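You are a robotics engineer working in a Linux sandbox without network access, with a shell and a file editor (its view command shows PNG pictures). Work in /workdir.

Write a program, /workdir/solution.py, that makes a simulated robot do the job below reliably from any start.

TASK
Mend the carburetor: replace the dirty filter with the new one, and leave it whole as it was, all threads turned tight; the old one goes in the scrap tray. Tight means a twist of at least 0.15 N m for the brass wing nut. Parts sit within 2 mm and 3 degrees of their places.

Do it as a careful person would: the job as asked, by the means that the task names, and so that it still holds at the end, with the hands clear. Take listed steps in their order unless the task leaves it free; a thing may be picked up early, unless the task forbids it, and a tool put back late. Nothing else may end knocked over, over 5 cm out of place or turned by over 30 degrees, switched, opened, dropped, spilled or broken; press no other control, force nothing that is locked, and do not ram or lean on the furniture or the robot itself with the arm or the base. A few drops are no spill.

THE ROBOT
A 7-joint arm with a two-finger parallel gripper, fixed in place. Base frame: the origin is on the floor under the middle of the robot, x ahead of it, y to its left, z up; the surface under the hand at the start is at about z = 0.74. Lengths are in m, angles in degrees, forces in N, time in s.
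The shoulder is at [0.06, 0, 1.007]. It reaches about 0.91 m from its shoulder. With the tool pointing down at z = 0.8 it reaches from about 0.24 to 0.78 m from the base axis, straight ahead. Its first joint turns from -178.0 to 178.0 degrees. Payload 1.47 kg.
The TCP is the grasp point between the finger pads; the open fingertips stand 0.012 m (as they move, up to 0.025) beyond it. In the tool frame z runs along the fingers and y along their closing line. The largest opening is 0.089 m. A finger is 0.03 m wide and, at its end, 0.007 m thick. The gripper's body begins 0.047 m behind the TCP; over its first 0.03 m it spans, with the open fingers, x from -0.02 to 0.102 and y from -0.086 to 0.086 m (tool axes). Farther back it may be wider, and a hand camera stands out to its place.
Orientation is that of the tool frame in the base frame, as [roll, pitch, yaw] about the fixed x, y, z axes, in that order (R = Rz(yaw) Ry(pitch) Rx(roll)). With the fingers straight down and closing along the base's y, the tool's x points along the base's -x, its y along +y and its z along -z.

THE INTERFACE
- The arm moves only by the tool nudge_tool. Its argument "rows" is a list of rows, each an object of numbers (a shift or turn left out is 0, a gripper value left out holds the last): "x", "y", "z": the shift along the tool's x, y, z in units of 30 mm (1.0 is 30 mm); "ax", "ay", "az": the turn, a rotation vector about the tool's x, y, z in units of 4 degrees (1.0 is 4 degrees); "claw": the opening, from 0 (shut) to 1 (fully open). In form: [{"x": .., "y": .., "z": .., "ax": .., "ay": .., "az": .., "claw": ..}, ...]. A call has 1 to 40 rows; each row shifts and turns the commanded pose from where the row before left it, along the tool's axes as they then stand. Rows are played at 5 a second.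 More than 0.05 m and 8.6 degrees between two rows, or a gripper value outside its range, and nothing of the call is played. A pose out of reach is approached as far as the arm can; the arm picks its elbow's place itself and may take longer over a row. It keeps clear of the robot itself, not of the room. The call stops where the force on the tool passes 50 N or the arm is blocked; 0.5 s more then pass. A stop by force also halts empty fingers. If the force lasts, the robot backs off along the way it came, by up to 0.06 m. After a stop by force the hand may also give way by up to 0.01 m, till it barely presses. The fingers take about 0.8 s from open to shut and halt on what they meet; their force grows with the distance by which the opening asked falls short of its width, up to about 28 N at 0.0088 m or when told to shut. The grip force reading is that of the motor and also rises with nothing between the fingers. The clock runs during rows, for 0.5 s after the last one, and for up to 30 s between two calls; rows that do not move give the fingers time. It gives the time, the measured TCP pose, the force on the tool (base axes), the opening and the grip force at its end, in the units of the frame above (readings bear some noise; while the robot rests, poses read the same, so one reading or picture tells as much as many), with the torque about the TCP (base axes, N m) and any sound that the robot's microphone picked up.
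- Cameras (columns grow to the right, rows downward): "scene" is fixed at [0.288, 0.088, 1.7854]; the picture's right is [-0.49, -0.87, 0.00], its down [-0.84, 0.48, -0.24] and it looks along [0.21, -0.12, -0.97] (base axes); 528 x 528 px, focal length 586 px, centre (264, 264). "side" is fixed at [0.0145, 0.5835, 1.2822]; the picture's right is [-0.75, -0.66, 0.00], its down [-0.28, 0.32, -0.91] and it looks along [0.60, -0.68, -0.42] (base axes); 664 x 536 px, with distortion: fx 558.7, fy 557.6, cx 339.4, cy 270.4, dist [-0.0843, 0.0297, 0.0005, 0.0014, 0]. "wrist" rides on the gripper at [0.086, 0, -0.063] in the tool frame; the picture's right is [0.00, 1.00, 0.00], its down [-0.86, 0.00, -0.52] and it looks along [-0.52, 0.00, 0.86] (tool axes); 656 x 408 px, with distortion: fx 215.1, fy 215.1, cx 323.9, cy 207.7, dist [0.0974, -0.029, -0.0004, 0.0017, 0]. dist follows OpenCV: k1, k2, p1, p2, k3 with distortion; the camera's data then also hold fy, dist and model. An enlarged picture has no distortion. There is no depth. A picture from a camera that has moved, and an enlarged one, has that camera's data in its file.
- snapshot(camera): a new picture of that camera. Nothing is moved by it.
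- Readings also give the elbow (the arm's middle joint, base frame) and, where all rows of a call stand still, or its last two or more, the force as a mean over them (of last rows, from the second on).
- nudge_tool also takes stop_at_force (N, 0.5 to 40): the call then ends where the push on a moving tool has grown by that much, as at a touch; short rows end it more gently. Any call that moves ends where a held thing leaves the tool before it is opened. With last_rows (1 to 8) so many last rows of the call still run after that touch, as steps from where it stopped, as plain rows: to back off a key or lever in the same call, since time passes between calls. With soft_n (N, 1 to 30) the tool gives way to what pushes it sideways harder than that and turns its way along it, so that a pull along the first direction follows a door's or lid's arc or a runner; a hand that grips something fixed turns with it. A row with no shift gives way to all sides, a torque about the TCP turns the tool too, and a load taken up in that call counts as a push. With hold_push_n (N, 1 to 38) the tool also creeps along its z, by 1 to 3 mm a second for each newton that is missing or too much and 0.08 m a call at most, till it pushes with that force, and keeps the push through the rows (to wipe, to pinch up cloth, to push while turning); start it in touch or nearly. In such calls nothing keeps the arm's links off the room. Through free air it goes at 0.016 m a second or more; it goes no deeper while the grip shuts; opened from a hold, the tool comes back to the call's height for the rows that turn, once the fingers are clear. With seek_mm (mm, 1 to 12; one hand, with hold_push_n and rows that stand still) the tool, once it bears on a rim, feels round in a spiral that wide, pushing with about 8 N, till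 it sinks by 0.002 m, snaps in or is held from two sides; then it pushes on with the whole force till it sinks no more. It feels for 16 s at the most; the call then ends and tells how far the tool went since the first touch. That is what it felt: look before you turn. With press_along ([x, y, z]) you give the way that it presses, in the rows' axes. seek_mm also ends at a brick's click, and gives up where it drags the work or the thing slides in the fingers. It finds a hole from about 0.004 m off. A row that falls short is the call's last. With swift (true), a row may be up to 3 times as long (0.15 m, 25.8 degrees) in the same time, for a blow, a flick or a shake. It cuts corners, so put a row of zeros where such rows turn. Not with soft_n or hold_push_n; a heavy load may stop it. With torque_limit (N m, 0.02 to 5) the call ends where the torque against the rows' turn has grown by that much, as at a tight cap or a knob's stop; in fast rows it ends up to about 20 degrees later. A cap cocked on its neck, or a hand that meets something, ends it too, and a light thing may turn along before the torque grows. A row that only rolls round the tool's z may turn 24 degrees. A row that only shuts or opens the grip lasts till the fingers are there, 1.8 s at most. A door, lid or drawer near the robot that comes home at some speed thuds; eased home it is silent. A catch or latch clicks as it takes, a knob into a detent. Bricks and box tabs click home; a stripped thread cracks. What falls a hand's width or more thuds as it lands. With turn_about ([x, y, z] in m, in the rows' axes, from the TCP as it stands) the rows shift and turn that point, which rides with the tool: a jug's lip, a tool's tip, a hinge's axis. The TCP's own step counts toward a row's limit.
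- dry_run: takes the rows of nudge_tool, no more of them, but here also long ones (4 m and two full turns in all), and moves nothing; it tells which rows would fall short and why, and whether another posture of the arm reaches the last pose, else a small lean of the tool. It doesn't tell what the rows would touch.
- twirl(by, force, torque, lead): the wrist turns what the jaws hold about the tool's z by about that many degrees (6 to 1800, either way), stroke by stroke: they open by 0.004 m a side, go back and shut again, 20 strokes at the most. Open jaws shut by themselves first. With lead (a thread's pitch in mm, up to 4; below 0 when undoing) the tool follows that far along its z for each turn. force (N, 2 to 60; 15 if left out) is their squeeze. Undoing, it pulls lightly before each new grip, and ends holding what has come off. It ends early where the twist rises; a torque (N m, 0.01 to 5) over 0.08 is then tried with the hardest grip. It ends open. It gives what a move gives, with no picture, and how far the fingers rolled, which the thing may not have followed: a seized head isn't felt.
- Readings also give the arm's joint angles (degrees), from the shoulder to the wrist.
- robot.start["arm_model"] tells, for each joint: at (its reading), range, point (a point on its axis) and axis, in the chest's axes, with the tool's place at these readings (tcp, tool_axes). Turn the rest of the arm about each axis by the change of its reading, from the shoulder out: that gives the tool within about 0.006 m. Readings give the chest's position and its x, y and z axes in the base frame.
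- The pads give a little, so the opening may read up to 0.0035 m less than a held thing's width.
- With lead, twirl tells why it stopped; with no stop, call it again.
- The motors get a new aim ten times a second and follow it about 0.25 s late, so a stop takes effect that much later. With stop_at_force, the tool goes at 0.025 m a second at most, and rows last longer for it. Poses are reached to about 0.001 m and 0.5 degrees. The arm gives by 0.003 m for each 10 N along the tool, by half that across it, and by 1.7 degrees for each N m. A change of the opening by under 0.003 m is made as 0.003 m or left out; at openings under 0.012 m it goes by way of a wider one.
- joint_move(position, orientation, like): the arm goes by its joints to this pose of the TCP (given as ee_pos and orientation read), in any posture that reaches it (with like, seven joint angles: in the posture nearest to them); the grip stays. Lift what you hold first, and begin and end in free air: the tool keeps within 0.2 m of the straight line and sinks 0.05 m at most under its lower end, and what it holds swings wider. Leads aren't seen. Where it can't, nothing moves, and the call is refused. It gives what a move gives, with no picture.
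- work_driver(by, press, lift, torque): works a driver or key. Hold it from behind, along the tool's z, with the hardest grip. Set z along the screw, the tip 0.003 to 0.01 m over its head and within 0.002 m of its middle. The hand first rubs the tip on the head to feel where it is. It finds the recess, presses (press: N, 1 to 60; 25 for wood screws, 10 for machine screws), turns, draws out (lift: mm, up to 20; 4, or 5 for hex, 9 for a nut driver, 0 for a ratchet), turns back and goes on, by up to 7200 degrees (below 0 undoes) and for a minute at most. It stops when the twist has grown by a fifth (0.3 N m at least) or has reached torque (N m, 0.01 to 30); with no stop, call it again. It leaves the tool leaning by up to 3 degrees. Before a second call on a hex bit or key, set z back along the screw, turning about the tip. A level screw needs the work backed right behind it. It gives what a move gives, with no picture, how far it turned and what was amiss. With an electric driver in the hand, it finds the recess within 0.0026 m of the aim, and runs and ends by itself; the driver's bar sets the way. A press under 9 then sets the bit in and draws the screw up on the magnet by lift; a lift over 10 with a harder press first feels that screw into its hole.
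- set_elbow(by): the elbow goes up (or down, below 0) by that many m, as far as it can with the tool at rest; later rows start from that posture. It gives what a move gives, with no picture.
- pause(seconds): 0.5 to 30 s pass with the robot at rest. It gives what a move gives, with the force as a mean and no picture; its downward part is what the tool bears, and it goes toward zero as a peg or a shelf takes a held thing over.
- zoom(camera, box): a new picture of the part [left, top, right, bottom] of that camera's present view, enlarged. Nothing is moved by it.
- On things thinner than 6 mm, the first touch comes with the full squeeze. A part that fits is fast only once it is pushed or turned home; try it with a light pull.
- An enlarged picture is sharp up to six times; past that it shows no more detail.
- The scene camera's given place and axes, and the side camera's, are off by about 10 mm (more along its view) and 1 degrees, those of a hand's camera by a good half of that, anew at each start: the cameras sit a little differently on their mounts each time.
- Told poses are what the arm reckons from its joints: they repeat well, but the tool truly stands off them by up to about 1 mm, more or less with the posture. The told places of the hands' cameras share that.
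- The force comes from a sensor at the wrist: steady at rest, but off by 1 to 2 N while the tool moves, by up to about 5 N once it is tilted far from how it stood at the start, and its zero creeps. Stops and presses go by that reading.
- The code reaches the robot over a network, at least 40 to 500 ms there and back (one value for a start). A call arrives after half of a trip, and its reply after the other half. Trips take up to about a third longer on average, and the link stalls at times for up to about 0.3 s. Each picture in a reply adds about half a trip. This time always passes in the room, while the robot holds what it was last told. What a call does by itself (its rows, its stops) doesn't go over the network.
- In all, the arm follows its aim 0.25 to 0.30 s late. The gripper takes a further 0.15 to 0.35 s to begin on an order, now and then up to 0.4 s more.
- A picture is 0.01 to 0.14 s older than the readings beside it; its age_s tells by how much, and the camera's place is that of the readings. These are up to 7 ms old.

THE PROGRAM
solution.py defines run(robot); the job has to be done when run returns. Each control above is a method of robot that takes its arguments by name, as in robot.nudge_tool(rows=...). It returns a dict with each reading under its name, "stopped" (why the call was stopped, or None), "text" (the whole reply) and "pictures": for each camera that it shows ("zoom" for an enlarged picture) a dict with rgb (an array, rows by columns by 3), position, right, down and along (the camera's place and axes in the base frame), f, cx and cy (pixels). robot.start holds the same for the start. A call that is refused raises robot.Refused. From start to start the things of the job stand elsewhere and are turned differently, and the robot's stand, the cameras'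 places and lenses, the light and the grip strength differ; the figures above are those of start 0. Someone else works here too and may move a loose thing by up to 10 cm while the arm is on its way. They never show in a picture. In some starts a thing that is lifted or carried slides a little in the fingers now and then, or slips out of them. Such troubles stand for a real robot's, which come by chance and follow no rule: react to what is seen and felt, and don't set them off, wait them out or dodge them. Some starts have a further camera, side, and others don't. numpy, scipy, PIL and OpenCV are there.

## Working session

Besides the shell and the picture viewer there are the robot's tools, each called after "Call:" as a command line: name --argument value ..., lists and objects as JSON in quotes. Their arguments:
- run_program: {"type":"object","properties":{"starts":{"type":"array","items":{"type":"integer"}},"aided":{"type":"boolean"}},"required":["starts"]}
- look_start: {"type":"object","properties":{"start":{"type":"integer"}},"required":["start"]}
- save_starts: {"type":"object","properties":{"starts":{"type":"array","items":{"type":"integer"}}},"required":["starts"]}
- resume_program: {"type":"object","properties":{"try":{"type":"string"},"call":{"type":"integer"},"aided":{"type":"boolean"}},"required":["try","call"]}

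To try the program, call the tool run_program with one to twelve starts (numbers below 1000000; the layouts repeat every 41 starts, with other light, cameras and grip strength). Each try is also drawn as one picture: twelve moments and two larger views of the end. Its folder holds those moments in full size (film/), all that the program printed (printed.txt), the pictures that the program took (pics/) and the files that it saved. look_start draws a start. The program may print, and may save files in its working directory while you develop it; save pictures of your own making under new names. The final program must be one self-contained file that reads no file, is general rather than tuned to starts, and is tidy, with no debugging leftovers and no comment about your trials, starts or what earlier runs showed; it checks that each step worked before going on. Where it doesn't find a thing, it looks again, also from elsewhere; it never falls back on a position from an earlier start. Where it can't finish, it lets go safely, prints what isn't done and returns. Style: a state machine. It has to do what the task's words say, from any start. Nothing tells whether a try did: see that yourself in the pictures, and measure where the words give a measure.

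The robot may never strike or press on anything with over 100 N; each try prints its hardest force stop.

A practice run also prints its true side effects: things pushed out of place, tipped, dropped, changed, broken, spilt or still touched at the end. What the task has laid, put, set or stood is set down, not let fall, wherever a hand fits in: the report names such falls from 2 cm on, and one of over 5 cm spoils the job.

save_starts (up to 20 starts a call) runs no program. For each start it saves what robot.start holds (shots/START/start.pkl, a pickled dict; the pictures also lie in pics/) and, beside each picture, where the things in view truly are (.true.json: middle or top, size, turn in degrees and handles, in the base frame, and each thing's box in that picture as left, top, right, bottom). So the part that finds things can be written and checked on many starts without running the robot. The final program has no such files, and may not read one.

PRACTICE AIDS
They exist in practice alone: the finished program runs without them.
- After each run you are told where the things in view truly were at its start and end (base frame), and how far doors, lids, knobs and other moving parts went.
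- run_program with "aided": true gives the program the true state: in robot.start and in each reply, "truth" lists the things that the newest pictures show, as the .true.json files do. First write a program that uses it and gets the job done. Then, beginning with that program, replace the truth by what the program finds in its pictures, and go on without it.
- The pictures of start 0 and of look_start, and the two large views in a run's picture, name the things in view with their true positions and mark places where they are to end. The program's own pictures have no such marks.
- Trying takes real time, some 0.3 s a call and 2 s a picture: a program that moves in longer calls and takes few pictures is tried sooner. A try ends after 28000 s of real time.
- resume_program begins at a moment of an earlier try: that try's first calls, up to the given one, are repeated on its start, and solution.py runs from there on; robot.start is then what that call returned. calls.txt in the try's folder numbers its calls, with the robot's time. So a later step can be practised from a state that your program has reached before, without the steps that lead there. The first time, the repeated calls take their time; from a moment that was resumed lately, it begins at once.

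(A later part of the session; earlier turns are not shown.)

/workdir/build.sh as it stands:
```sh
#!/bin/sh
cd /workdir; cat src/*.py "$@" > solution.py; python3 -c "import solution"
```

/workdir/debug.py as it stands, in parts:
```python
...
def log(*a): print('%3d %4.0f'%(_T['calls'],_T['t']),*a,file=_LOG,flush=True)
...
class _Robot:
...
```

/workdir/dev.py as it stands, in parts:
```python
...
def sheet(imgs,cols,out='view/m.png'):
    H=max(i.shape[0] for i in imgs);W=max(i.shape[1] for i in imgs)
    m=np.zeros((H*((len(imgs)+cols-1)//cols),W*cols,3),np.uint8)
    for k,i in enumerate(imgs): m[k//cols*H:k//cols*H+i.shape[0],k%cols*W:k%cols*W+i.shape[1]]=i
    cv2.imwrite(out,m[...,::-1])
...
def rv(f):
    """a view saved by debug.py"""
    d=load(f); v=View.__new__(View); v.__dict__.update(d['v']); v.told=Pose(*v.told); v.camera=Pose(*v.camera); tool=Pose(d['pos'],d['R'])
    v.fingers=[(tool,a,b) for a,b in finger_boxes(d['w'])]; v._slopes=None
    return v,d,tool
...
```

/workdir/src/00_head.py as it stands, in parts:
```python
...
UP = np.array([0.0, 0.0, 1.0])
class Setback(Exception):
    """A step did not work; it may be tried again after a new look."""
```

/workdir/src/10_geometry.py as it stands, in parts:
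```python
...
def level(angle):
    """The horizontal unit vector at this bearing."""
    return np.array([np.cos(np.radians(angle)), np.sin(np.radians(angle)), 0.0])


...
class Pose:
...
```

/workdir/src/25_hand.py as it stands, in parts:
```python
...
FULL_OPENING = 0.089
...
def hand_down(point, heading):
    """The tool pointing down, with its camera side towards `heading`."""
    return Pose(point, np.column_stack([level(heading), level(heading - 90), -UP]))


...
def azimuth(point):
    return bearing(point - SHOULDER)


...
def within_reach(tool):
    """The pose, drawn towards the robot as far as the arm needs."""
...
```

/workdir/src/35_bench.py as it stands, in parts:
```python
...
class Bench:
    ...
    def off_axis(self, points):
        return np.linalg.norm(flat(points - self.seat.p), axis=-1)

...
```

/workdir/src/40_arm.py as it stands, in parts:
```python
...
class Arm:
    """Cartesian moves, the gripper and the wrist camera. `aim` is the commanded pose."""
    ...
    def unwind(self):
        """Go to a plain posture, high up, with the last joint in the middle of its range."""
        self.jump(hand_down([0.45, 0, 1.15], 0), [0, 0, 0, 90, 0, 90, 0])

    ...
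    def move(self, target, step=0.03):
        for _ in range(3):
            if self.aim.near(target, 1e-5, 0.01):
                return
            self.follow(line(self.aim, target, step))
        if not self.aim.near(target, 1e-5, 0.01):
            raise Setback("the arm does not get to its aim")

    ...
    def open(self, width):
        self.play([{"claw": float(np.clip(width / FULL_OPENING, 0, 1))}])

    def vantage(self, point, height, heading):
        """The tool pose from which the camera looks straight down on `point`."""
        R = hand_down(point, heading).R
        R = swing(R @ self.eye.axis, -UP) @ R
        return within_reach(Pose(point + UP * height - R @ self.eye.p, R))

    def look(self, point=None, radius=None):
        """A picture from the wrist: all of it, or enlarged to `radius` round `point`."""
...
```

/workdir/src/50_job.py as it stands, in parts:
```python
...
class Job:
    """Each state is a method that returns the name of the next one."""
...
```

```bash
cd /workdir; cat > hook29.py <<'E'

def run(robot):
    r=_Robot(robot); arm=Arm(r); arm.unwind(); arm.open(FULL_OPENING)
    p=np.array([.59,.17,.883]); ahead=azimuth(p)
    arm.move(arm.vantage(p,0.32,ahead)); arm.look(p,0.12)
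    for above, side, inward, sideways in ((0.115, 0, 0.03, 0.04), (0.115, -60, 0.02, -0.04), (0.115, -135, 0, 0),
                                              (0.075, -90, 0, 0), (0.075, 0, 0, 0), (0.075, 90, 0, 0), (0.115, 135, 0, 0)):
        point = p + UP * above - inward * level(ahead) + sideways * level(ahead + 90)
        arm.move(within_reach(hand_down(point, ahead + side)))
        arm.look(p, 0.095)
    arm.move(hand_down(p+UP*0.095,ahead)); arm.look(p+UP*0.02,0.032)
E
./build.sh debug.py hook29.py
```

```text
(no output)
```

Call:
run_program --starts '[29]' --aided true

```text
start 29: the program ran to its end; ended at 44 s after 31 calls; force stops 0; side effects: none; picture: runs/030_start29/film.png
truly, at the start (base frame, m): new filter middle [0.486, 0.341, 0.762], turned -59.0 degrees; air cleaner cover middle [0.59, 0.17, 0.886], turned -90.0 degrees; brass wing nut middle [0.59, 0.17, 0.905], turned -90.0 degrees; dirty filter middle [0.59, 0.17, 0.858], turned -90.0 degrees; scrap tray top [0.59, -0.09, 0.744], turned -90.0 degrees; scrap tray middle [0.59, -0.09, 0.755], turned -90.0 degrees
truly, at the end (base frame, m): new filter middle [0.486, 0.341, 0.762], turned -59.0 degrees; air cleaner cover middle [0.59, 0.17, 0.886], turned -90.0 degrees; brass wing nut middle [0.59, 0.17, 0.905], turned -90.0 degrees; dirty filter middle [0.59, 0.17, 0.858], turned -90.0 degrees; scrap tray top [0.59, -0.09, 0.744], turned -90.0 degrees; leaflet middle [0.832, 0.219, 0.873], turned -83.0 degrees; scrap tray middle [0.59, -0.09, 0.755], turned -90.0 degrees
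```

```bash
cd /workdir; cat > t13.py <<'E'
from dev import *
fs=sorted(glob.glob(sys.argv[1]+'/v*.pkl'))
sheet([cv2.resize(rv(f)[0].rgb,(520,324),interpolation=cv2.INTER_AREA) for f in fs],3)
E
python3 t13.py runs/025_start29
```

```text
Traceback (most recent call last):
  File "/workdir/t13.py", line 3, in <module>
    sheet([cv2.resize(rv(f)[0].rgb,(520,324),interpolation=cv2.INTER_AREA) for f in fs],3)
    ~~~~~^^^^^^^^^^^^^^^^^^^^^^^^^^^^^^^^^^^^^^^^^^^^^^^^^^^^^^^^^^^^^^^^^^^^^^^^^^^^^^^^^
  File "/workdir/dev.py", line 14, in sheet
    H=max(i.shape[0] for i in imgs);W=max(i.shape[1] for i in imgs)
ValueError: max() iterable argument is empty
```

View /workdir/view/m.png

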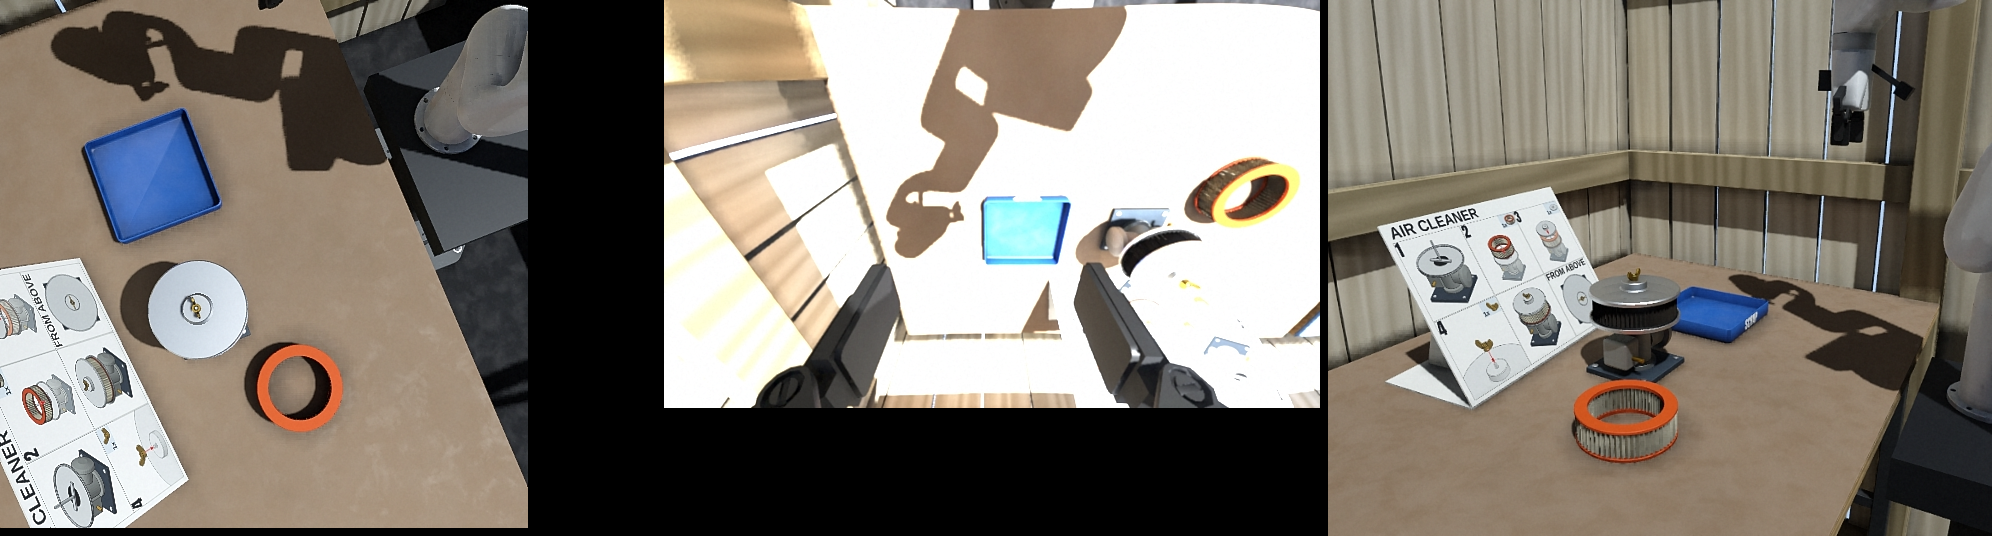

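```bash
cd /workdir; python3 t13.py runs/030_start29
```

```text
(no output)
```

View /workdir/view/m.png

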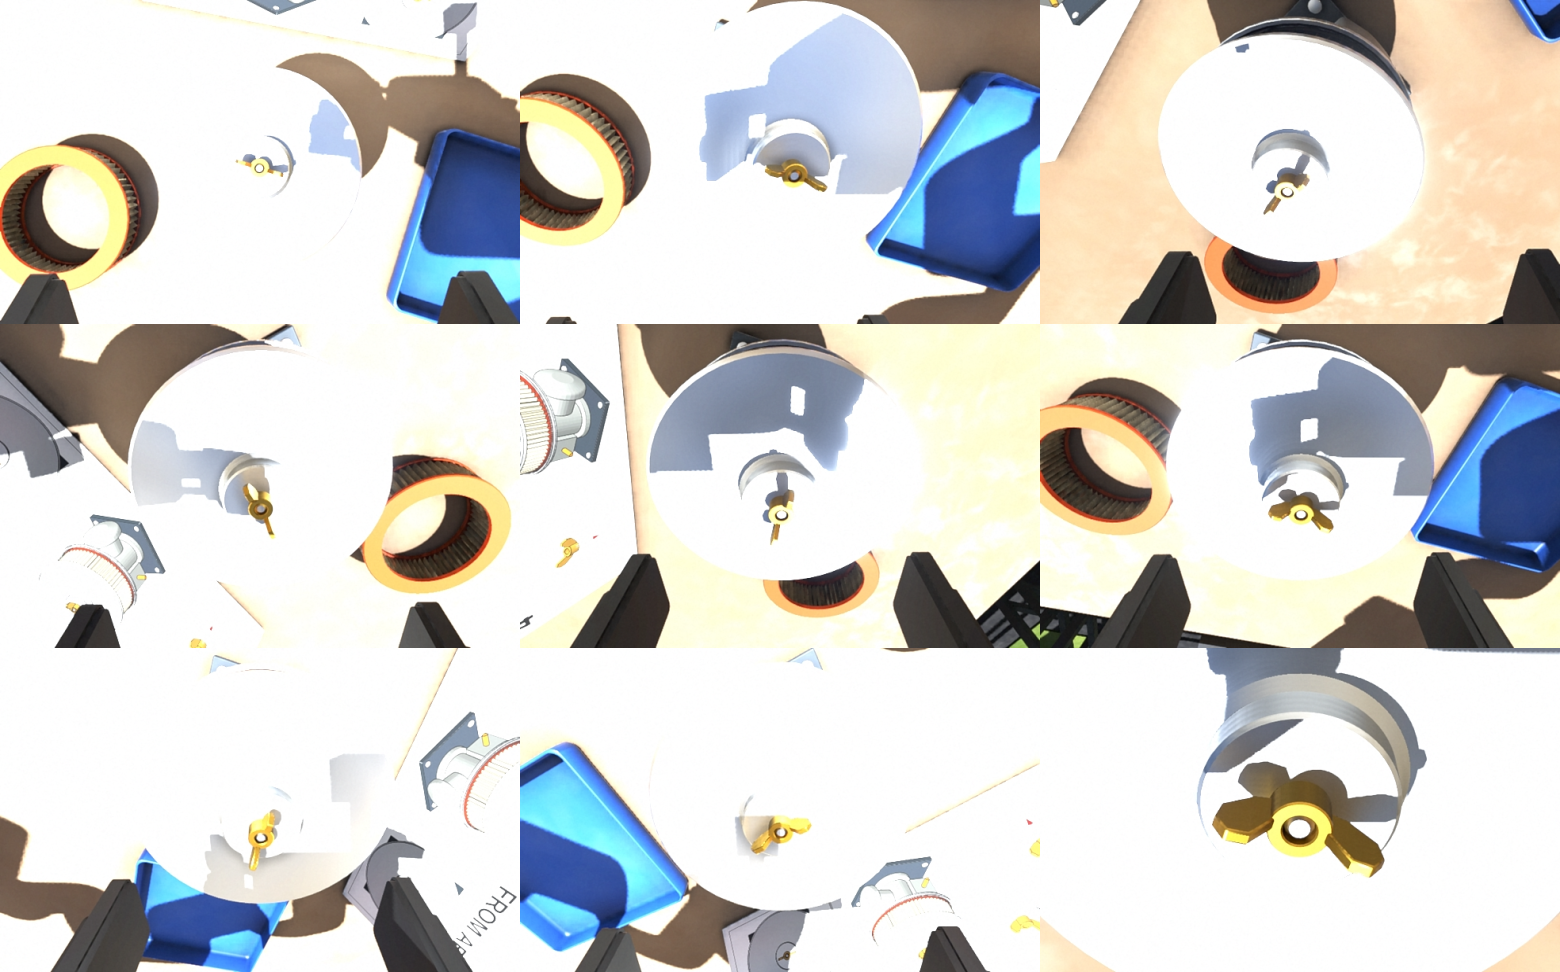

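```bash
cd /workdir; ./build.sh debug.py
```

```text
(no output)
```

Call:
run_program --starts '[49,128,42,43,44,45,46,47,48,50,51,70]' --aided true

```text
start 49: the program ran to its end; ended at 938 s after 556 calls; force stops 0; side effects: none; picture: runs/031_start49/film.png
truly, at the start (base frame, m): new filter middle [0.467, 0.234, 0.762], turned -108.0 degrees; air cleaner cover middle [0.64, 0.12, 0.886], turned -90.0 degrees; brass wing nut middle [0.64, 0.12, 0.905], turned -90.0 degrees; dirty filter middle [0.64, 0.12, 0.858], turned -90.0 degrees; scrap tray top [0.64, -0.14, 0.744], turned -90.0 degrees
truly, at the end (base frame, m): new filter middle [0.64, 0.12, 0.858], turned -123.0 degrees; air cleaner cover middle [0.64, 0.12, 0.886], turned -90.0 degrees; brass wing nut middle [0.64, 0.12, 0.905], turned -71.0 degrees; dirty filter middle [0.641, -0.136, 0.766], turned -151.0 degrees; scrap tray top [0.64, -0.14, 0.744], turned -90.0 degrees; scrap tray middle [0.64, -0.14, 0.755], turned -90.0 degrees
Done: the new filter is in and the wing nut is tight (0.30 N m).

start 128: the program ran to its end; ended at 1070 s after 594 calls; force stops 0; side effects: none; picture: runs/031_start128/film.png
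truly, at the start (base frame, m): new filter middle [0.59, -0.044, 0.762], turned 34.0 degrees; air cleaner cover middle [0.573, -0.332, 0.886], turned -135.0 degrees; brass wing nut middle [0.573, -0.332, 0.905], turned -135.0 degrees; dirty filter middle [0.573, -0.332, 0.858], turned -135.0 degrees; scrap tray top [0.389, -0.516, 0.744], turned -135.0 degrees
truly, at the end (base frame, m): new filter middle [0.573, -0.333, 0.858], turned 4.0 degrees; air cleaner cover middle [0.572, -0.333, 0.886], turned -132.0 degrees; brass wing nut middle [0.573, -0.332, 0.905], turned -125.0 degrees; dirty filter middle [0.393, -0.513, 0.766], turned 164.0 degrees; scrap tray top [0.389, -0.516, 0.744], turned -135.0 degrees; scrap tray middle [0.389, -0.516, 0.755], turned -135.0 degrees
Done: the new filter is in and the wing nut is tight (0.27 N m).

start 42: the program ran to its end; ended at 1085 s after 579 calls; force stops 0; side effects: none; picture: runs/031_start42/film.png
truly, at the start (base frame, m): new filter middle [0.616, 0.291, 0.762], turned -171.0 degrees; air cleaner cover middle [0.69, 0.07, 0.886], turned -90.0 degrees; brass wing nut middle [0.69, 0.07, 0.905], turned -90.0 degrees; dirty filter middle [0.69, 0.07, 0.858], turned -90.0 degrees; scrap tray top [0.69, -0.19, 0.744], turned -90.0 degrees
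truly, at the end (base frame, m): new filter middle [0.69, 0.071, 0.858], turned 173.0 degrees; air cleaner cover middle [0.691, 0.07, 0.886], turned -90.0 degrees; brass wing nut middle [0.69, 0.07, 0.905], turned -72.0 degrees; dirty filter middle [0.691, -0.187, 0.766], turned -136.0 degrees; scrap tray top [0.69, -0.19, 0.744], turned -90.0 degrees; scrap tray middle [0.69, -0.19, 0.755], turned -90.0 degrees
Done: the new filter is in and the wing nut is tight (0.28 N m).

start 43: the program ran to its end; ended at 904 s after 579 calls; force stops 0; side effects: none; picture: runs/031_start43/film.png
truly, at the start (base frame, m): new filter middle [0.583, 0.233, 0.762], turned 81.0 degrees; air cleaner cover middle [0.59, 0.07, 0.886], turned -90.0 degrees; brass wing nut middle [0.59, 0.07, 0.905], turned -90.0 degrees; dirty filter middle [0.59, 0.07, 0.858], turned -90.0 degrees; scrap tray top [0.59, -0.19, 0.744], turned -90.0 degrees; scrap tray middle [0.59, -0.19, 0.755], turned -90.0 degrees
truly, at the end (base frame, m): new filter middle [0.59, 0.071, 0.858], turned 66.0 degrees; air cleaner cover middle [0.591, 0.07, 0.886], turned -91.0 degrees; brass wing nut middle [0.59, 0.07, 0.905], turned -94.0 degrees; dirty filter middle [0.59, -0.186, 0.766], turned -150.0 degrees; scrap tray top [0.59, -0.19, 0.744], turned -90.0 degrees; scrap tray middle [0.59, -0.19, 0.755], turned -90.0 degrees
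While putting the cover back: the fingers missed the cover
Done: the new filter is in and the wing nut is tight (0.28 N m).

start 44: the program ran to its end; ended at 949 s after 602 calls; force stops 0; side effects: none; picture: runs/031_start44/film.png
truly, at the start (base frame, m): new filter middle [0.538, 0.332, 0.762], turned 53.0 degrees; air cleaner cover middle [0.59, 0.07, 0.886], turned -90.0 degrees; brass wing nut middle [0.59, 0.07, 0.905], turned -90.0 degrees; dirty filter middle [0.59, 0.07, 0.858], turned -90.0 degrees; scrap tray top [0.59, -0.19, 0.744], turned -90.0 degrees
truly, at the end (base frame, m): new filter middle [0.591, 0.07, 0.858], turned 21.0 degrees; air cleaner cover middle [0.59, 0.07, 0.886], turned -81.0 degrees; brass wing nut middle [0.59, 0.07, 0.905], turned -81.0 degrees; dirty filter middle [0.59, -0.187, 0.766], turned -135.0 degrees; scrap tray top [0.59, -0.19, 0.744], turned -90.0 degrees; scrap tray middle [0.59, -0.19, 0.755], turned -90.0 degrees
While taking the cover off: stopped in row 1: the held thing left the tool
Done: the new filter is in and the wing nut is tight (0.26 N m).

start 45: the program ran to its end; ended at 1040 s after 578 calls; force stops 0; side effects: none; picture: runs/031_start45/film.png
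truly, at the start (base frame, m): new filter middle [0.527, 0.329, 0.762], turned -38.0 degrees; air cleaner cover middle [0.64, 0.12, 0.886], turned -90.0 degrees; brass wing nut middle [0.64, 0.12, 0.905], turned -90.0 degrees; dirty filter middle [0.64, 0.12, 0.858], turned -90.0 degrees; scrap tray top [0.64, -0.14, 0.744], turned -90.0 degrees
truly, at the end (base frame, m): new filter middle [0.641, 0.12, 0.858], turned -67.0 degrees; air cleaner cover middle [0.64, 0.12, 0.886], turned -88.0 degrees; brass wing nut middle [0.64, 0.12, 0.905], turned -63.0 degrees; dirty filter middle [0.641, -0.136, 0.766], turned -152.0 degrees; scrap tray top [0.64, -0.14, 0.744], turned -90.0 degrees; scrap tray middle [0.64, -0.14, 0.755], turned -90.0 degrees
Done: the new filter is in and the wing nut is tight (0.26 N m).

start 46: the program ran to its end; ended at 989 s after 591 calls; force stops 0; side effects: none; picture: runs/031_start46/film.png
truly, at the start (base frame, m): new filter middle [0.59, -0.044, 0.762], turned 34.0 degrees; air cleaner cover middle [0.573, -0.332, 0.886], turned -135.0 degrees; brass wing nut middle [0.573, -0.332, 0.905], turned -135.0 degrees; dirty filter middle [0.573, -0.332, 0.858], turned -135.0 degrees; scrap tray top [0.389, -0.516, 0.744], turned -135.0 degrees; scrap tray middle [0.389, -0.516, 0.755], turned -135.0 degrees
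truly, at the end (base frame, m): new filter middle [0.573, -0.333, 0.858], turned 4.0 degrees; air cleaner cover middle [0.573, -0.333, 0.886], turned -134.0 degrees; brass wing nut middle [0.573, -0.332, 0.905], turned -121.0 degrees; dirty filter middle [0.389, -0.514, 0.766], turned 164.0 degrees; scrap tray top [0.389, -0.516, 0.744], turned -135.0 degrees; scrap tray middle [0.389, -0.516, 0.755], turned -135.0 degrees
Done: the new filter is in and the wing nut is tight (0.26 N m).

start 47: the program ran to its end; ended at 966 s after 658 calls; force stops 0; side effects: none; picture: runs/031_start47/film.png
truly, at the start (base frame, m): new filter middle [0.552, 0.275, 0.762], turned 93.0 degrees; air cleaner cover middle [0.64, 0.07, 0.886], turned -90.0 degrees; brass wing nut middle [0.64, 0.07, 0.905], turned -90.0 degrees; dirty filter middle [0.64, 0.07, 0.858], turned -90.0 degrees; scrap tray top [0.64, -0.19, 0.744], turned -90.0 degrees
truly, at the end (base frame, m): new filter middle [0.64, 0.07, 0.858], turned 79.0 degrees; air cleaner cover middle [0.641, 0.07, 0.886], turned -90.0 degrees; brass wing nut middle [0.64, 0.07, 0.905], turned -91.0 degrees; dirty filter middle [0.64, -0.187, 0.766], turned -135.0 degrees; scrap tray top [0.64, -0.19, 0.744], turned -90.0 degrees; scrap tray middle [0.64, -0.19, 0.755], turned -90.0 degrees
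While putting the wing nut aside: stopped in row 13: the held thing left the tool
While fitting the new filter: stopped in row 4: the held thing left the tool
Done: the new filter is in and the wing nut is tight (0.36 N m).

start 48: the program ran to its end; ended at 930 s after 561 calls; force stops 0; side effects: none; picture: runs/031_start48/film.png
truly, at the start (base frame, m): new filter middle [0.611, 0.394, 0.762], turned 71.0 degrees; air cleaner cover middle [0.59, 0.12, 0.886], turned -90.0 degrees; brass wing nut middle [0.59, 0.12, 0.905], turned -90.0 degrees; dirty filter middle [0.59, 0.12, 0.858], turned -90.0 degrees; scrap tray top [0.59, -0.14, 0.744], turned -90.0 degrees; scrap tray middle [0.59, -0.14, 0.755], turned -90.0 degrees
truly, at the end (base frame, m): new filter middle [0.591, 0.12, 0.858], turned 43.0 degrees; air cleaner cover middle [0.591, 0.12, 0.886], turned -87.0 degrees; brass wing nut middle [0.59, 0.12, 0.905], turned -88.0 degrees; dirty filter middle [0.592, -0.14, 0.766], turned -149.0 degrees; scrap tray top [0.59, -0.14, 0.744], turned -90.0 degrees; scrap tray middle [0.59, -0.14, 0.755], turned -90.0 degrees
Done: the new filter is in and the wing nut is tight (0.26 N m).

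start 50: the program ran to its end; ended at 901 s after 546 calls; force stops 0; side effects: none; picture: runs/031_start50/film.png
truly, at the start (base frame, m): new filter middle [0.515, 0.302, 0.762], turned -12.0 degrees; air cleaner cover middle [0.59, 0.02, 0.886], turned -90.0 degrees; brass wing nut middle [0.59, 0.02, 0.905], turned -90.0 degrees; dirty filter middle [0.59, 0.02, 0.858], turned -90.0 degrees; scrap tray top [0.59, -0.24, 0.744], turned -90.0 degrees
truly, at the end (base frame, m): new filter middle [0.59, 0.02, 0.858], turned -42.0 degrees; air cleaner cover middle [0.59, 0.02, 0.886], turned -90.0 degrees; brass wing nut middle [0.59, 0.02, 0.905], turned -80.0 degrees; dirty filter middle [0.591, -0.237, 0.766], turned -136.0 degrees; scrap tray top [0.59, -0.24, 0.744], turned -90.0 degrees; scrap tray middle [0.59, -0.24, 0.755], turned -90.0 degrees
Done: the new filter is in and the wing nut is tight (0.27 N m).

start 51: the program ran to its end; ended at 979 s after 581 calls; force stops 0; side effects: none; picture: runs/031_start51/film.png
truly, at the start (base frame, m): new filter middle [0.544, 0.244, 0.762], turned -44.0 degrees; air cleaner cover middle [0.59, -0.03, 0.886], turned -90.0 degrees; brass wing nut middle [0.59, -0.03, 0.905], turned -90.0 degrees; dirty filter middle [0.59, -0.03, 0.858], turned -90.0 degrees; scrap tray top [0.59, -0.29, 0.744], turned -90.0 degrees
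truly, at the end (base frame, m): new filter middle [0.591, -0.03, 0.858], turned -73.0 degrees; air cleaner cover middle [0.591, -0.03, 0.886], turned -90.0 degrees; brass wing nut middle [0.59, -0.03, 0.905], turned -85.0 degrees; dirty filter middle [0.591, -0.286, 0.766], turned -134.0 degrees; scrap tray top [0.59, -0.29, 0.744], turned -90.0 degrees; scrap tray middle [0.59, -0.29, 0.755], turned -90.0 degrees
Done: the new filter is in and the wing nut is tight (0.32 N m).

start 70: the program ran to its end; ended at 822 s after 529 calls; force stops 0; side effects: none; picture: runs/031_start70/film.png
truly, at the start (base frame, m): new filter middle [0.486, 0.341, 0.762], turned -59.0 degrees; air cleaner cover middle [0.59, 0.17, 0.886], turned -90.0 degrees; brass wing nut middle [0.59, 0.17, 0.905], turned -90.0 degrees; dirty filter middle [0.59, 0.17, 0.858], turned -90.0 degrees; scrap tray top [0.59, -0.09, 0.744], turned -90.0 degrees
truly, at the end (base frame, m): new filter middle [0.59, 0.171, 0.858], turned -72.0 degrees; air cleaner cover middle [0.59, 0.17, 0.886], turned -87.0 degrees; brass wing nut middle [0.59, 0.17, 0.905], turned -73.0 degrees; dirty filter middle [0.59, -0.088, 0.766], turned -150.0 degrees; scrap tray top [0.59, -0.09, 0.744], turned -90.0 degrees; scrap tray middle [0.59, -0.09, 0.755], turned -90.0 degrees
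While putting the wing nut aside: stopped in row 11: the held thing left the tool
Done: the new filter is in and the wing nut is tight (0.29 N m).
```

```bash
cd /workdir; for r in 024_start21 024_start22 031_start43; do echo == $r; grep -B5 -A9 "SETBACK" runs/$r/log.txt | cut -c1-165; done
```

```text
== 024_start21
275  446   search dirty filter 3 0.02 sup 0.52 [ 641.7 -285.4  788.9] tilt 0.3 yaw -45 | err [-0.4  0.7  0.4] ttilt 0 (0.1s)
275  446 FIT_FILTER
280  454   search new filter 3 0.02 sup 0.65 [464.1 198.9 784.8] tilt 0.1 yaw -0 | err [0.1 0.9 0.3] ttilt 0 (0.1s)
280  454  pick new filter
286  462   search new filter 3 0.02 sup 0.65 [463.9 198.7 784.8] tilt 0.1 yaw 0 | err [-0.1  0.8  0.3] ttilt 0 (0.1s)
296  477 !! SETBACK the fingers missed the new filter
296  477  recover
301  484 FIT_FILTER
302  484   search new filter 3 0.02 sup 0.07 [445.9 191.6 796.2] tilt 2.1 yaw 0 | err [ -31.7 -103.1   11.7] ttilt 0 (0.1s)
302  484  hunt new filter 
306  488   search new filter 1 0.4 sup 0.71 [478.8 293.8 785.5] tilt 1.1 yaw 0 | err [0.6 0.2 1. ] ttilt 0 (0.2s)
310  494   search new filter 3 0.02 sup 0.64 [478.1 294.1 785.1] tilt 0.2 yaw -0 | err [0.1 0.1 0.6] ttilt 0 (0.1s)
310  494  pick new filter
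316  502   search new filter 3 0.02 sup 0.67 [478.  294.1 784.8] tilt 0.1 yaw -0 | err [-0.   0.1  0.3] ttilt 0 (0.1s)
328  518   search new filter 12 0.012 sup 0.64 [478.7 295.  784.6] tilt 0.0 yaw -0 | err [-0.3  0.  -0.9] ttilt 0 (0.3s)
== 024_start22
363  616   search cover 3 0.02 sup 0.63 [591.   70.8 883.5] tilt 0.2 yaw 0 | err [0.  0.8 0.5] ttilt 0 (0.1s)
363  616 START_NUT
367  622  sight_nut [371.1  51.2 740.3] tilt 0.8 yaw 1 | err [ 1.   0.1 -0.2] ttilt 0
367  622  pick wing nut
371  627  sight_nut [371.   51.4 740.3] tilt 0.8 yaw 1 | err [ 0.9  0.3 -0.2] ttilt 0
381  644 !! SETBACK the fingers missed the wing nut
381  644  recover
386  651 START_NUT
387  651  sight_nut None
387  651  hunt wing nut 
395  664  sight_nut [323.6  99.2 740.4] tilt 0.5 yaw 15 | err [ 0.5  0.2 -0.1] ttilt 0
395  664  pick wing nut
399  668  sight_nut [323.6  99.1 740.4] tilt 0.6 yaw 15 | err [ 0.6  0.1 -0.1] ttilt 0
411  687   search wing nut 21 0.006 sup 0.63 [322.8  99.6 739.9] tilt 0.7 yaw 14 | err [-0.2  0.5 -0.6] ttilt 0 (0.3s)
411  687  measure_grip [ 0.  -0.9 26.6] lean 0.0 w 12.8
== 031_start43
318  486   search new filter 3 0.02 sup 0.58 [590.   69.9 879. ] tilt 0.6 yaw -15 | err [-0.  -1.3 -1.5] ttilt 0 (0.1s)
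318  486 FIT_COVER
323  492   search cover 3 0.02 sup 0.62 [390.8 -91.  747.2] tilt 0.2 yaw -15 | err [-0.2 -1.   0.2] ttilt 0 (0.1s)
323  492  pick cover
327  496   search cover 3 0.02 sup 0.62 [390.9 -91.4 747.2] tilt 0.2 yaw -15 | err [-0.1 -1.4  0.2] ttilt 0 (0.2s)
337  511 !! SETBACK the fingers missed the cover
337  511  recover
342  518 FIT_COVER
343  518   search cover 3 0.02 sup 0.08 [381.7 -99.1 741.1] tilt 1.6 yaw -15 | err [-34.3 -87.1  -5.9] ttilt 0 (0.1s)
343  518  hunt cover 
347  522   search cover 1 0.4 sup 0.65 [415.9 -12.1 745.7] tilt 1.1 yaw -0 | err [-0.1 -0.  -1.3] ttilt 0 (0.3s)
351  527   search cover 3 0.02 sup 0.62 [416.3 -12.2 747.2] tilt 0.1 yaw 0 | err [ 0.3 -0.2  0.2] ttilt 0 (0.2s)
351  527  pick cover
357  534   search cover 3 0.02 sup 0.61 [416.1 -12.3 746.9] tilt 0.2 yaw 0 | err [ 0.1 -0.3 -0.1] ttilt 0 (0.2s)
369  550   search cover 12 0.012 sup 0.58 [415.8 -12.5 746.7] tilt 0.0 yaw 0 | err [-0.2 -0.5 -0.3] ttilt 0 (0.3s)
```

```bash
cd /workdir; for r in 031_start47 031_start70; do echo == $r; grep -B3 -A16 "SETBACK" runs/$r/log.txt | cut -c1-165 | head -44; done
```

```text
== 031_start47
183  287  park
184  290    heard thud
184  290    stop 13: the held thing left the tool; t [420.4  49.4 956.9] F [0.5, -0.4, -0.3] T 0.0
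184  290 !! SETBACK stopped in row 13: the held thing left the tool
184  290  recover
189  296 PARK_NUT
189  296  hunt wing nut 
196  303  sight_nut [418.8  41.  746.7] tilt 92.0 yaw -61 | err [1.3 0.  0.4] ttilt 90
196  303  pick wing nut
202  311  sight_nut [418.8  41.2 746.6] tilt 92.1 yaw -62 | err [1.3 0.2 0.3] ttilt 90
206  320    stop 12: the force on the tool changed b [405.7  33.9 762.8] F [0.6, -0.2, 0.0] T 0.0
210  324   search wing nut 21 0.006 sup 0.53 [417.8  40.7 745.5] tilt 92.0 yaw -62 | err [ 0.2 -0.3 -0.8] ttilt 90 (0.3s)
210  324  measure_grip [13.8 -0.2 18. ] lean 91.8 w 33.2
211  326  park
222  339   search wing nut 21 0.006 sup 0.50 [420.4  50.5 805.6] tilt 60.1 yaw -69 | err [ 0.1 -0.2 -1.1] ttilt 58 (0.3s)
222  339  measure_grip [13.6 -0.3 17.8] lean 91.7 w 32.8
231  353    stop 15: the force on the tool changed b [419.   49.2 768.8] F [0.7, -0.4, 0.6] T -0.06
231  353  lower [420.7  50.4 739.9] head 30 slack 60 -> 1.0 mm F [ 0.7 -0.4  0.6]
234  356 PARK_NUT
239  363  sight_nut [426.1  51.5 739.9] tilt 0.4 yaw 101 | err [ 1.   0.5 -0.6] ttilt 0
--
356  515  jump [34.4 18.5  1.1 91.7 -0.5 69.7  5.5] off 0.4
357  517    heard thud
357  517    stop 4: the held thing left the tool; th [571.6 230.7 975.6] F [1.1, -0.1, -0.9] T -0.01
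357  517 !! SETBACK stopped in row 4: the held thing left the tool
357  517  recover
362  523 FIT_FILTER
362  523  hunt new filter 
365  525   search new filter 1 0.4 sup 0.72 [577.  221.9 787.3] tilt 3.4 yaw -0 | err [ 0.8 -0.4  2.8] ttilt 0 (0.2s)
369  529   search new filter 3 0.02 sup 0.65 [576.  221.6 784.4] tilt 0.2 yaw 0 | err [-0.1  0.7 -0.1] ttilt 0 (0.2s)
369  529  pick new filter
375  536   search new filter 3 0.02 sup 0.63 [575.8 221.7 784.4] tilt 0.2 yaw 0 | err [-0.1  0.8 -0.1] ttilt 0 (0.1s)
387  552   search new filter 12 0.012 sup 0.60 [575.4 222.1 784.2] tilt 0.4 yaw 0 | err [ 0.5  0.2 -1.3] ttilt 0 (0.3s)
387  552  measure_grip [ 0.1 60.   0.4] lean 0.0 w 20.0
399  566   search new filter 12 0.012 sup 0.57 [640.3  70.1 915.4] tilt 0.2 yaw -15 | err [ 0.3  0.2 -1.1] ttilt 0 (0.3s)
399  566  measure_grip [-0.  60.   0.3] lean 0.0 w 20.0
407  577    stop 13: the force on the tool changed b [625.6 128.6 881.9] F [0.4, -0.2, -1.0] T -0.04
407  577  lower [640.7  70.4 834.9] head 15 slack 0 -> 1.2 mm F [ 0.4 -0.2 -1. ]
410  581 FIT_FILTER
412  582   search new filter 3 0.02 sup 0.59 [640.5  70.8 879.1] tilt 0.5 yaw -15 | err [ 0.5  0.6 -1.4] ttilt 0 (0.3s)
412  582 FIT_COVER
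== 031_start70
168  275  park
169  278    heard thud
169  278    stop 11: the held thing left the tool; t [369.1 189.7 955.4] F [-0.5, -1.0, -0.4] T -0.02
169  278 !! SETBACK stopped in row 11: the held thing left the tool
169  278  recover
174  284 PARK_NUT
174  284  hunt wing nut 
179  290  jump [ 28.5 -18.7   2.4 138.    0.7  60.6  -0.4] off 0.5
182  293  sight_nut [376.2 190.5 739.9] tilt 0.8 yaw 31 | err [ 0.1 -0.5 -0.6] ttilt 0
182  293 PARK_COVER
186  299   search cover 3 0.02 sup 0.71 [589.6 169.7 883.1] tilt 0.1 yaw -0 | err [-0.4 -0.3  0.1] ttilt 0 (0.1s)
186  299  pick cover
190  304   search cover 3 0.02 sup 0.67 [589.8 169.9 882.9] tilt 0.1 yaw 0 | err [-0.2 -0.1 -0.1] ttilt 0 (0.1s)
202  320   search cover 12 0.012 sup 0.59 [589.6 169.5 882.7] tilt 0.1 yaw 0 | err [-0.4 -0.5 -0.3] ttilt 0 (0.2s)
202  320  measure_grip [-0.2  0.  26.9] lean 0.0 w 41.4
203  322  park
214  334   search cover 12 0.012 sup 0.66 [389.6   9.9 807.1] tilt 0.3 yaw -15 | err [-0.4 -0.1  0.1] ttilt 0 (0.3s)
214  334  measure_grip [ 0.3  0.1 26.5] lean 0.0 w 41.4
223  347    stop 13: the force on the tool changed b [389.   10.3 774.3] F [-0.1, -0.8, -2.6] T -0.02
223  347  lower [389.4   9.9 739.8] head 0 slack 0 -> 0.6 mm F [-0.1 -0.8 -2.6]
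```

```bash
cd /workdir; cat > hookdrop.py <<'E'

_D={'job':None,'rng':None,'plan':{}}
_ji=Job.__init__
def _ji2(self,robot):
    _ji(self,robot); _D['job']=self
    rng=_D['rng']=np.random.default_rng(int(abs(sum(robot.start['ee_pos'])*1e4+robot.start['pictures']['scene']['position'][0]*1e5)))
    for key in (('wing nut',0),('wing nut',1),('cover',0),('cover',1),('dirty filter',0),('new filter',1)):
        if rng.random()<0.5: _D['plan'][key]=rng.uniform(0.005,0.19)
    log('plan',_D['plan'])
Job.__init__=_ji2
_f1=Arm.follow
def _f2(self,poses,**o):
    j=_D['job']; h=j and j.hands
    if h and h.held and not o:
        back=int(j.visits['fit_filter']>0); key=(h.held.name,back)
        if key in _D['plan']:
            d=_D['plan'][key]; way=[self.aim]+poses
            offs=[j.bench.off_axis((p@h.grip).p) for p in way]
            for k in range(len(poses)):
                if (offs[k]-d)*(offs[k+1]-d)<0:
                    t=(d-offs[k])/(offs[k+1]-offs[k])
                    _f1(self,poses[:k]+[Pose(way[k].p+t*(way[k+1].p-way[k].p),way[k+1].R)])
                    del _D['plan'][key]
                    log('FORCED DROP',key,'%.0f mm'%(d*1000)); print('forced drop',key,'%.0f mm'%(d*1000))
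                    self.open(self.width+0.012); self.open(0)
                    raise Setback('dropped')
    return _f1(self,poses,**o)
Arm.follow=_f2
E
./build.sh debug.py hookdrop.py
```

```text
(no output)
```

Call:
run_program --starts '[52,53,54,55,56,57,58,59]' --aided true

```text
start 52: the program ran to its end; ended at 1326 s after 716 calls; force stops 0; side effects: none; picture: runs/032_start52/film.png
truly, at the start (base frame, m): new filter middle [0.698, 0.258, 0.762], turned 66.0 degrees; air cleaner cover middle [0.69, 0.02, 0.886], turned -90.0 degrees; brass wing nut middle [0.69, 0.02, 0.905], turned -90.0 degrees; dirty filter middle [0.69, 0.02, 0.858], turned -90.0 degrees; scrap tray top [0.69, -0.24, 0.744], turned -90.0 degrees
truly, at the end (base frame, m): new filter middle [0.691, 0.02, 0.858], turned 52.0 degrees; air cleaner cover middle [0.538, 0.192, 0.75], turned 135.0 degrees; brass wing nut middle [0.469, 0.04, 0.749], turned -178.0 degrees; dirty filter middle [0.69, -0.237, 0.766], turned -135.0 degrees; scrap tray top [0.69, -0.24, 0.744], turned -90.0 degrees
forced drop ('cover', 1) 6 mm
While putting the cover back: dropped
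While putting the cover back: the cover is nowhere to be seen
While putting the cover back: the cover is nowhere to be seen
While putting the cover back: the cover is nowhere to be seen
While putting the cover back: the cover is nowhere to be seen
While putting the cover back: the cover is nowhere to be seen
While putting the cover back: the cover is nowhere to be seen
While putting the cover back: the cover is nowhere to be seen
While putting the cover back: there is no room for the hand
While putting the cover back: the cover is nowhere to be seen
Stopped: the cover is nowhere to be seen. Not done: putting the cover back; starting the wing nut on its stud; tightening the wing nut; the final check

start 53: the program ran to its end; ended at 1010 s after 602 calls; force stops 0; side effects: none; picture: runs/032_start53/film.png
truly, at the start (base frame, m): new filter middle [0.533, 0.279, 0.762], turned -42.0 degrees; air cleaner cover middle [0.69, 0.02, 0.886], turned -90.0 degrees; brass wing nut middle [0.69, 0.02, 0.905], turned -90.0 degrees; dirty filter middle [0.69, 0.02, 0.858], turned -90.0 degrees; scrap tray top [0.69, -0.24, 0.744], turned -90.0 degrees
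truly, at the end (base frame, m): new filter middle [0.69, 0.021, 0.858], turned -71.0 degrees; air cleaner cover middle [0.69, 0.021, 0.886], turned -90.0 degrees; brass wing nut middle [0.69, 0.02, 0.905], turned 99.0 degrees; dirty filter middle [0.691, -0.237, 0.766], turned -135.0 degrees; scrap tray top [0.69, -0.24, 0.744], turned -90.0 degrees
forced drop ('wing nut', 1) 131 mm
While starting the wing nut on its stud: dropped
Done: the new filter is in and the wing nut is tight (0.26 N m).

start 54: the program ran to its end; ended at 1246 s after 773 calls; force stops 0; side effects: none; picture: runs/032_start54/film.png
truly, at the start (base frame, m): new filter middle [0.524, 0.317, 0.762], turned -135.0 degrees; air cleaner cover middle [0.59, 0.12, 0.886], turned -90.0 degrees; brass wing nut middle [0.59, 0.12, 0.905], turned -90.0 degrees; dirty filter middle [0.59, 0.12, 0.858], turned -90.0 degrees; scrap tray top [0.59, -0.14, 0.744], turned -90.0 degrees
truly, at the end (base frame, m): new filter middle [0.591, 0.12, 0.858], turned -174.0 degrees; air cleaner cover middle [0.59, 0.121, 0.886], turned -88.0 degrees; brass wing nut middle [0.59, 0.12, 0.905], turned 103.0 degrees; dirty filter middle [0.591, -0.136, 0.766], turned -149.0 degrees; scrap tray top [0.59, -0.14, 0.744], turned -90.0 degrees; scrap tray middle [0.59, -0.14, 0.755], turned -90.0 degrees
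forced drop ('new filter', 1) 165 mm
While fitting the new filter: dropped
forced drop ('wing nut', 1) 19 mm
While starting the wing nut on its stud: dropped
While starting the wing nut on its stud: there is no room for the hand
While starting the wing nut on its stud: there is no room for the hand
While starting the wing nut on its stud: there is no room for the hand
While starting the wing nut on its stud: there is no room for the hand
While starting the wing nut on its stud: there is no room for the hand
While starting the wing nut on its stud: there is no room for the hand
While starting the wing nut on its stud: stopped in row 6: the held thing left the tool
Done: the new filter is in and the wing nut is tight (0.27 N m).

start 55: the program ran to its end; ended at 394 s after 230 calls; force stops 0; side effects: none; picture: runs/032_start55/film.png
truly, at the start (base frame, m): new filter middle [0.674, 0.23, 0.762], turned -89.0 degrees; air cleaner cover middle [0.69, 0.02, 0.886], turned -90.0 degrees; brass wing nut middle [0.69, 0.02, 0.905], turned -90.0 degrees; dirty filter middle [0.69, 0.02, 0.858], turned -90.0 degrees; scrap tray top [0.69, -0.24, 0.744], turned -90.0 degrees
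truly, at the end (base frame, m): new filter middle [0.674, 0.23, 0.762], turned -89.0 degrees; air cleaner cover middle [0.69, 0.02, 0.886], turned -90.0 degrees; brass wing nut middle [0.61, 0.099, 0.746], turned -77.0 degrees; dirty filter middle [0.69, 0.02, 0.858], turned -90.0 degrees; scrap tray top [0.69, -0.24, 0.744], turned -90.0 degrees
forced drop ('wing nut', 0) 79 mm
While putting the wing nut aside: dropped
While putting the wing nut aside: there is no room for the hand
While putting the wing nut aside: there is no room for the hand
While putting the wing nut aside: there is no room for the hand
While putting the wing nut aside: there is no room for the hand
While putting the wing nut aside: there is no room for the hand
While putting the wing nut aside: there is no room for the hand
While putting the wing nut aside: there is no room for the hand
While putting the wing nut aside: there is no room for the hand
While putting the wing nut aside: there is no room for the hand
Stopped: there is no room for the hand. Not done: putting the wing nut aside; taking the cover off; putting the dirty filter in the scrap tray; fitting the new filter; putting the cover back; starting the wing nut on its stud; tightening the wing nut; the final check

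start 56: the program ran to its end; ended at 1007 s after 619 calls; force stops 0; side effects: none; picture: runs/032_start56/film.png
truly, at the start (base frame, m): new filter middle [0.635, 0.288, 0.762], turned -31.0 degrees; air cleaner cover middle [0.64, 0.07, 0.886], turned -90.0 degrees; brass wing nut middle [0.64, 0.07, 0.905], turned -90.0 degrees; dirty filter middle [0.64, 0.07, 0.858], turned -90.0 degrees; scrap tray top [0.64, -0.19, 0.744], turned -90.0 degrees
truly, at the end (base frame, m): new filter middle [0.64, 0.071, 0.858], turned -46.0 degrees; air cleaner cover middle [0.64, 0.07, 0.886], turned -89.0 degrees; brass wing nut middle [0.64, 0.07, 0.905], turned -75.0 degrees; dirty filter middle [0.64, -0.187, 0.766], turned -134.0 degrees; scrap tray top [0.64, -0.19, 0.744], turned -90.0 degrees; scrap tray middle [0.64, -0.19, 0.755], turned -90.0 degrees
forced drop ('wing nut', 0) 171 mm
While putting the wing nut aside: dropped
forced drop ('dirty filter', 0) 9 mm
While putting the dirty filter in the scrap tray: dropped
Done: the new filter is in and the wing nut is tight (0.28 N m).

start 57: the program ran to its end; ended at 451 s after 254 calls; force stops 0; side effects: none; picture: runs/032_start57/film.png
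truly, at the start (base frame, m): new filter middle [0.573, 0.356, 0.762], turned -164.0 degrees; air cleaner cover middle [0.69, 0.17, 0.886], turned -90.0 degrees; brass wing nut middle [0.69, 0.17, 0.905], turned -90.0 degrees; dirty filter middle [0.69, 0.17, 0.858], turned -90.0 degrees; scrap tray top [0.69, -0.09, 0.744], turned -90.0 degrees
truly, at the end (base frame, m): new filter middle [0.573, 0.356, 0.762], turned -164.0 degrees; air cleaner cover middle [0.69, 0.17, 0.886], turned -90.0 degrees; brass wing nut middle [0.61, 0.139, 0.746], turned -60.0 degrees; dirty filter middle [0.69, 0.17, 0.858], turned -90.0 degrees; scrap tray top [0.69, -0.09, 0.744], turned -90.0 degrees
forced drop ('wing nut', 0) 157 mm
While putting the wing nut aside: dropped
While putting the wing nut aside: there is no room for the hand
While putting the wing nut aside: there is no room for the hand
While putting the wing nut aside: there is no room for the hand
While putting the wing nut aside: there is no room for the hand
While putting the wing nut aside: there is no room for the hand
While putting the wing nut aside: there is no room for the hand
While putting the wing nut aside: there is no room for the hand
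While putting the wing nut aside: there is no room for the hand
While putting the wing nut aside: there is no room for the hand
Stopped: there is no room for the hand. Not done: putting the wing nut aside; taking the cover off; putting the dirty filter in the scrap tray; fitting the new filter; putting the cover back; starting the wing nut on its stud; tightening the wing nut; the final check

start 58: the program ran to its end; ended at 1005 s after 661 calls; force stops 0; side effects: none; picture: runs/032_start58/film.png
truly, at the start (base frame, m): new filter middle [0.651, 0.207, 0.762], turned 9.0 degrees; air cleaner cover middle [0.64, 0.02, 0.886], turned -90.0 degrees; brass wing nut middle [0.64, 0.02, 0.905], turned -90.0 degrees; dirty filter middle [0.64, 0.02, 0.858], turned -90.0 degrees; scrap tray top [0.64, -0.24, 0.744], turned -90.0 degrees
truly, at the end (base frame, m): new filter middle [0.641, 0.021, 0.858], turned 7.0 degrees; air cleaner cover middle [0.64, 0.021, 0.886], turned -90.0 degrees; brass wing nut middle [0.64, 0.02, 0.905], turned -80.0 degrees; dirty filter middle [0.641, -0.237, 0.766], turned -134.0 degrees; scrap tray top [0.64, -0.24, 0.744], turned -90.0 degrees; scrap tray middle [0.64, -0.24, 0.755], turned -90.0 degrees
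forced drop ('dirty filter', 0) 31 mm
While putting the dirty filter in the scrap tray: dropped
forced drop ('new filter', 1) 104 mm
While fitting the new filter: dropped
Done: the new filter is in and the wing nut is tight (0.27 N m).

start 59: the program ran to its end; ended at 1166 s after 570 calls; force stops 0; side effects: none; picture: runs/032_start59/film.png
truly, at the start (base frame, m): new filter middle [0.524, 0.297, 0.762], turned -27.0 degrees; air cleaner cover middle [0.59, 0.12, 0.886], turned -90.0 degrees; brass wing nut middle [0.59, 0.12, 0.905], turned -90.0 degrees; dirty filter middle [0.59, 0.12, 0.858], turned -90.0 degrees; scrap tray top [0.59, -0.14, 0.744], turned -90.0 degrees
truly, at the end (base frame, m): new filter middle [0.524, 0.297, 0.762], turned -27.0 degrees; air cleaner cover middle [0.431, 0.089, 0.75], turned -101.0 degrees; brass wing nut middle [0.37, 0.162, 0.746], turned 156.0 degrees; dirty filter middle [0.59, 0.12, 0.858], turned -90.0 degrees; scrap tray top [0.59, -0.14, 0.744], turned -90.0 degrees
forced drop ('cover', 0) 81 mm
While taking the cover off: dropped
While taking the cover off: the cover is nowhere to be seen
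While taking the cover off: there is no room for the hand
While taking the cover off: there is no room for the hand
While taking the cover off: the cover is nowhere to be seen
While taking the cover off: the cover is nowhere to be seen
While taking the cover off: the cover is nowhere to be seen
While taking the cover off: the cover is nowhere to be seen
While taking the cover off: the cover is nowhere to be seen
While taking the cover off: the cover is nowhere to be seen
Stopped: the cover is nowhere to be seen. Not done: taking the cover off; putting the dirty filter in the scrap tray; fitting the new filter; putting the cover back; starting the wing nut on its stud; tightening the wing nut; the final check
```

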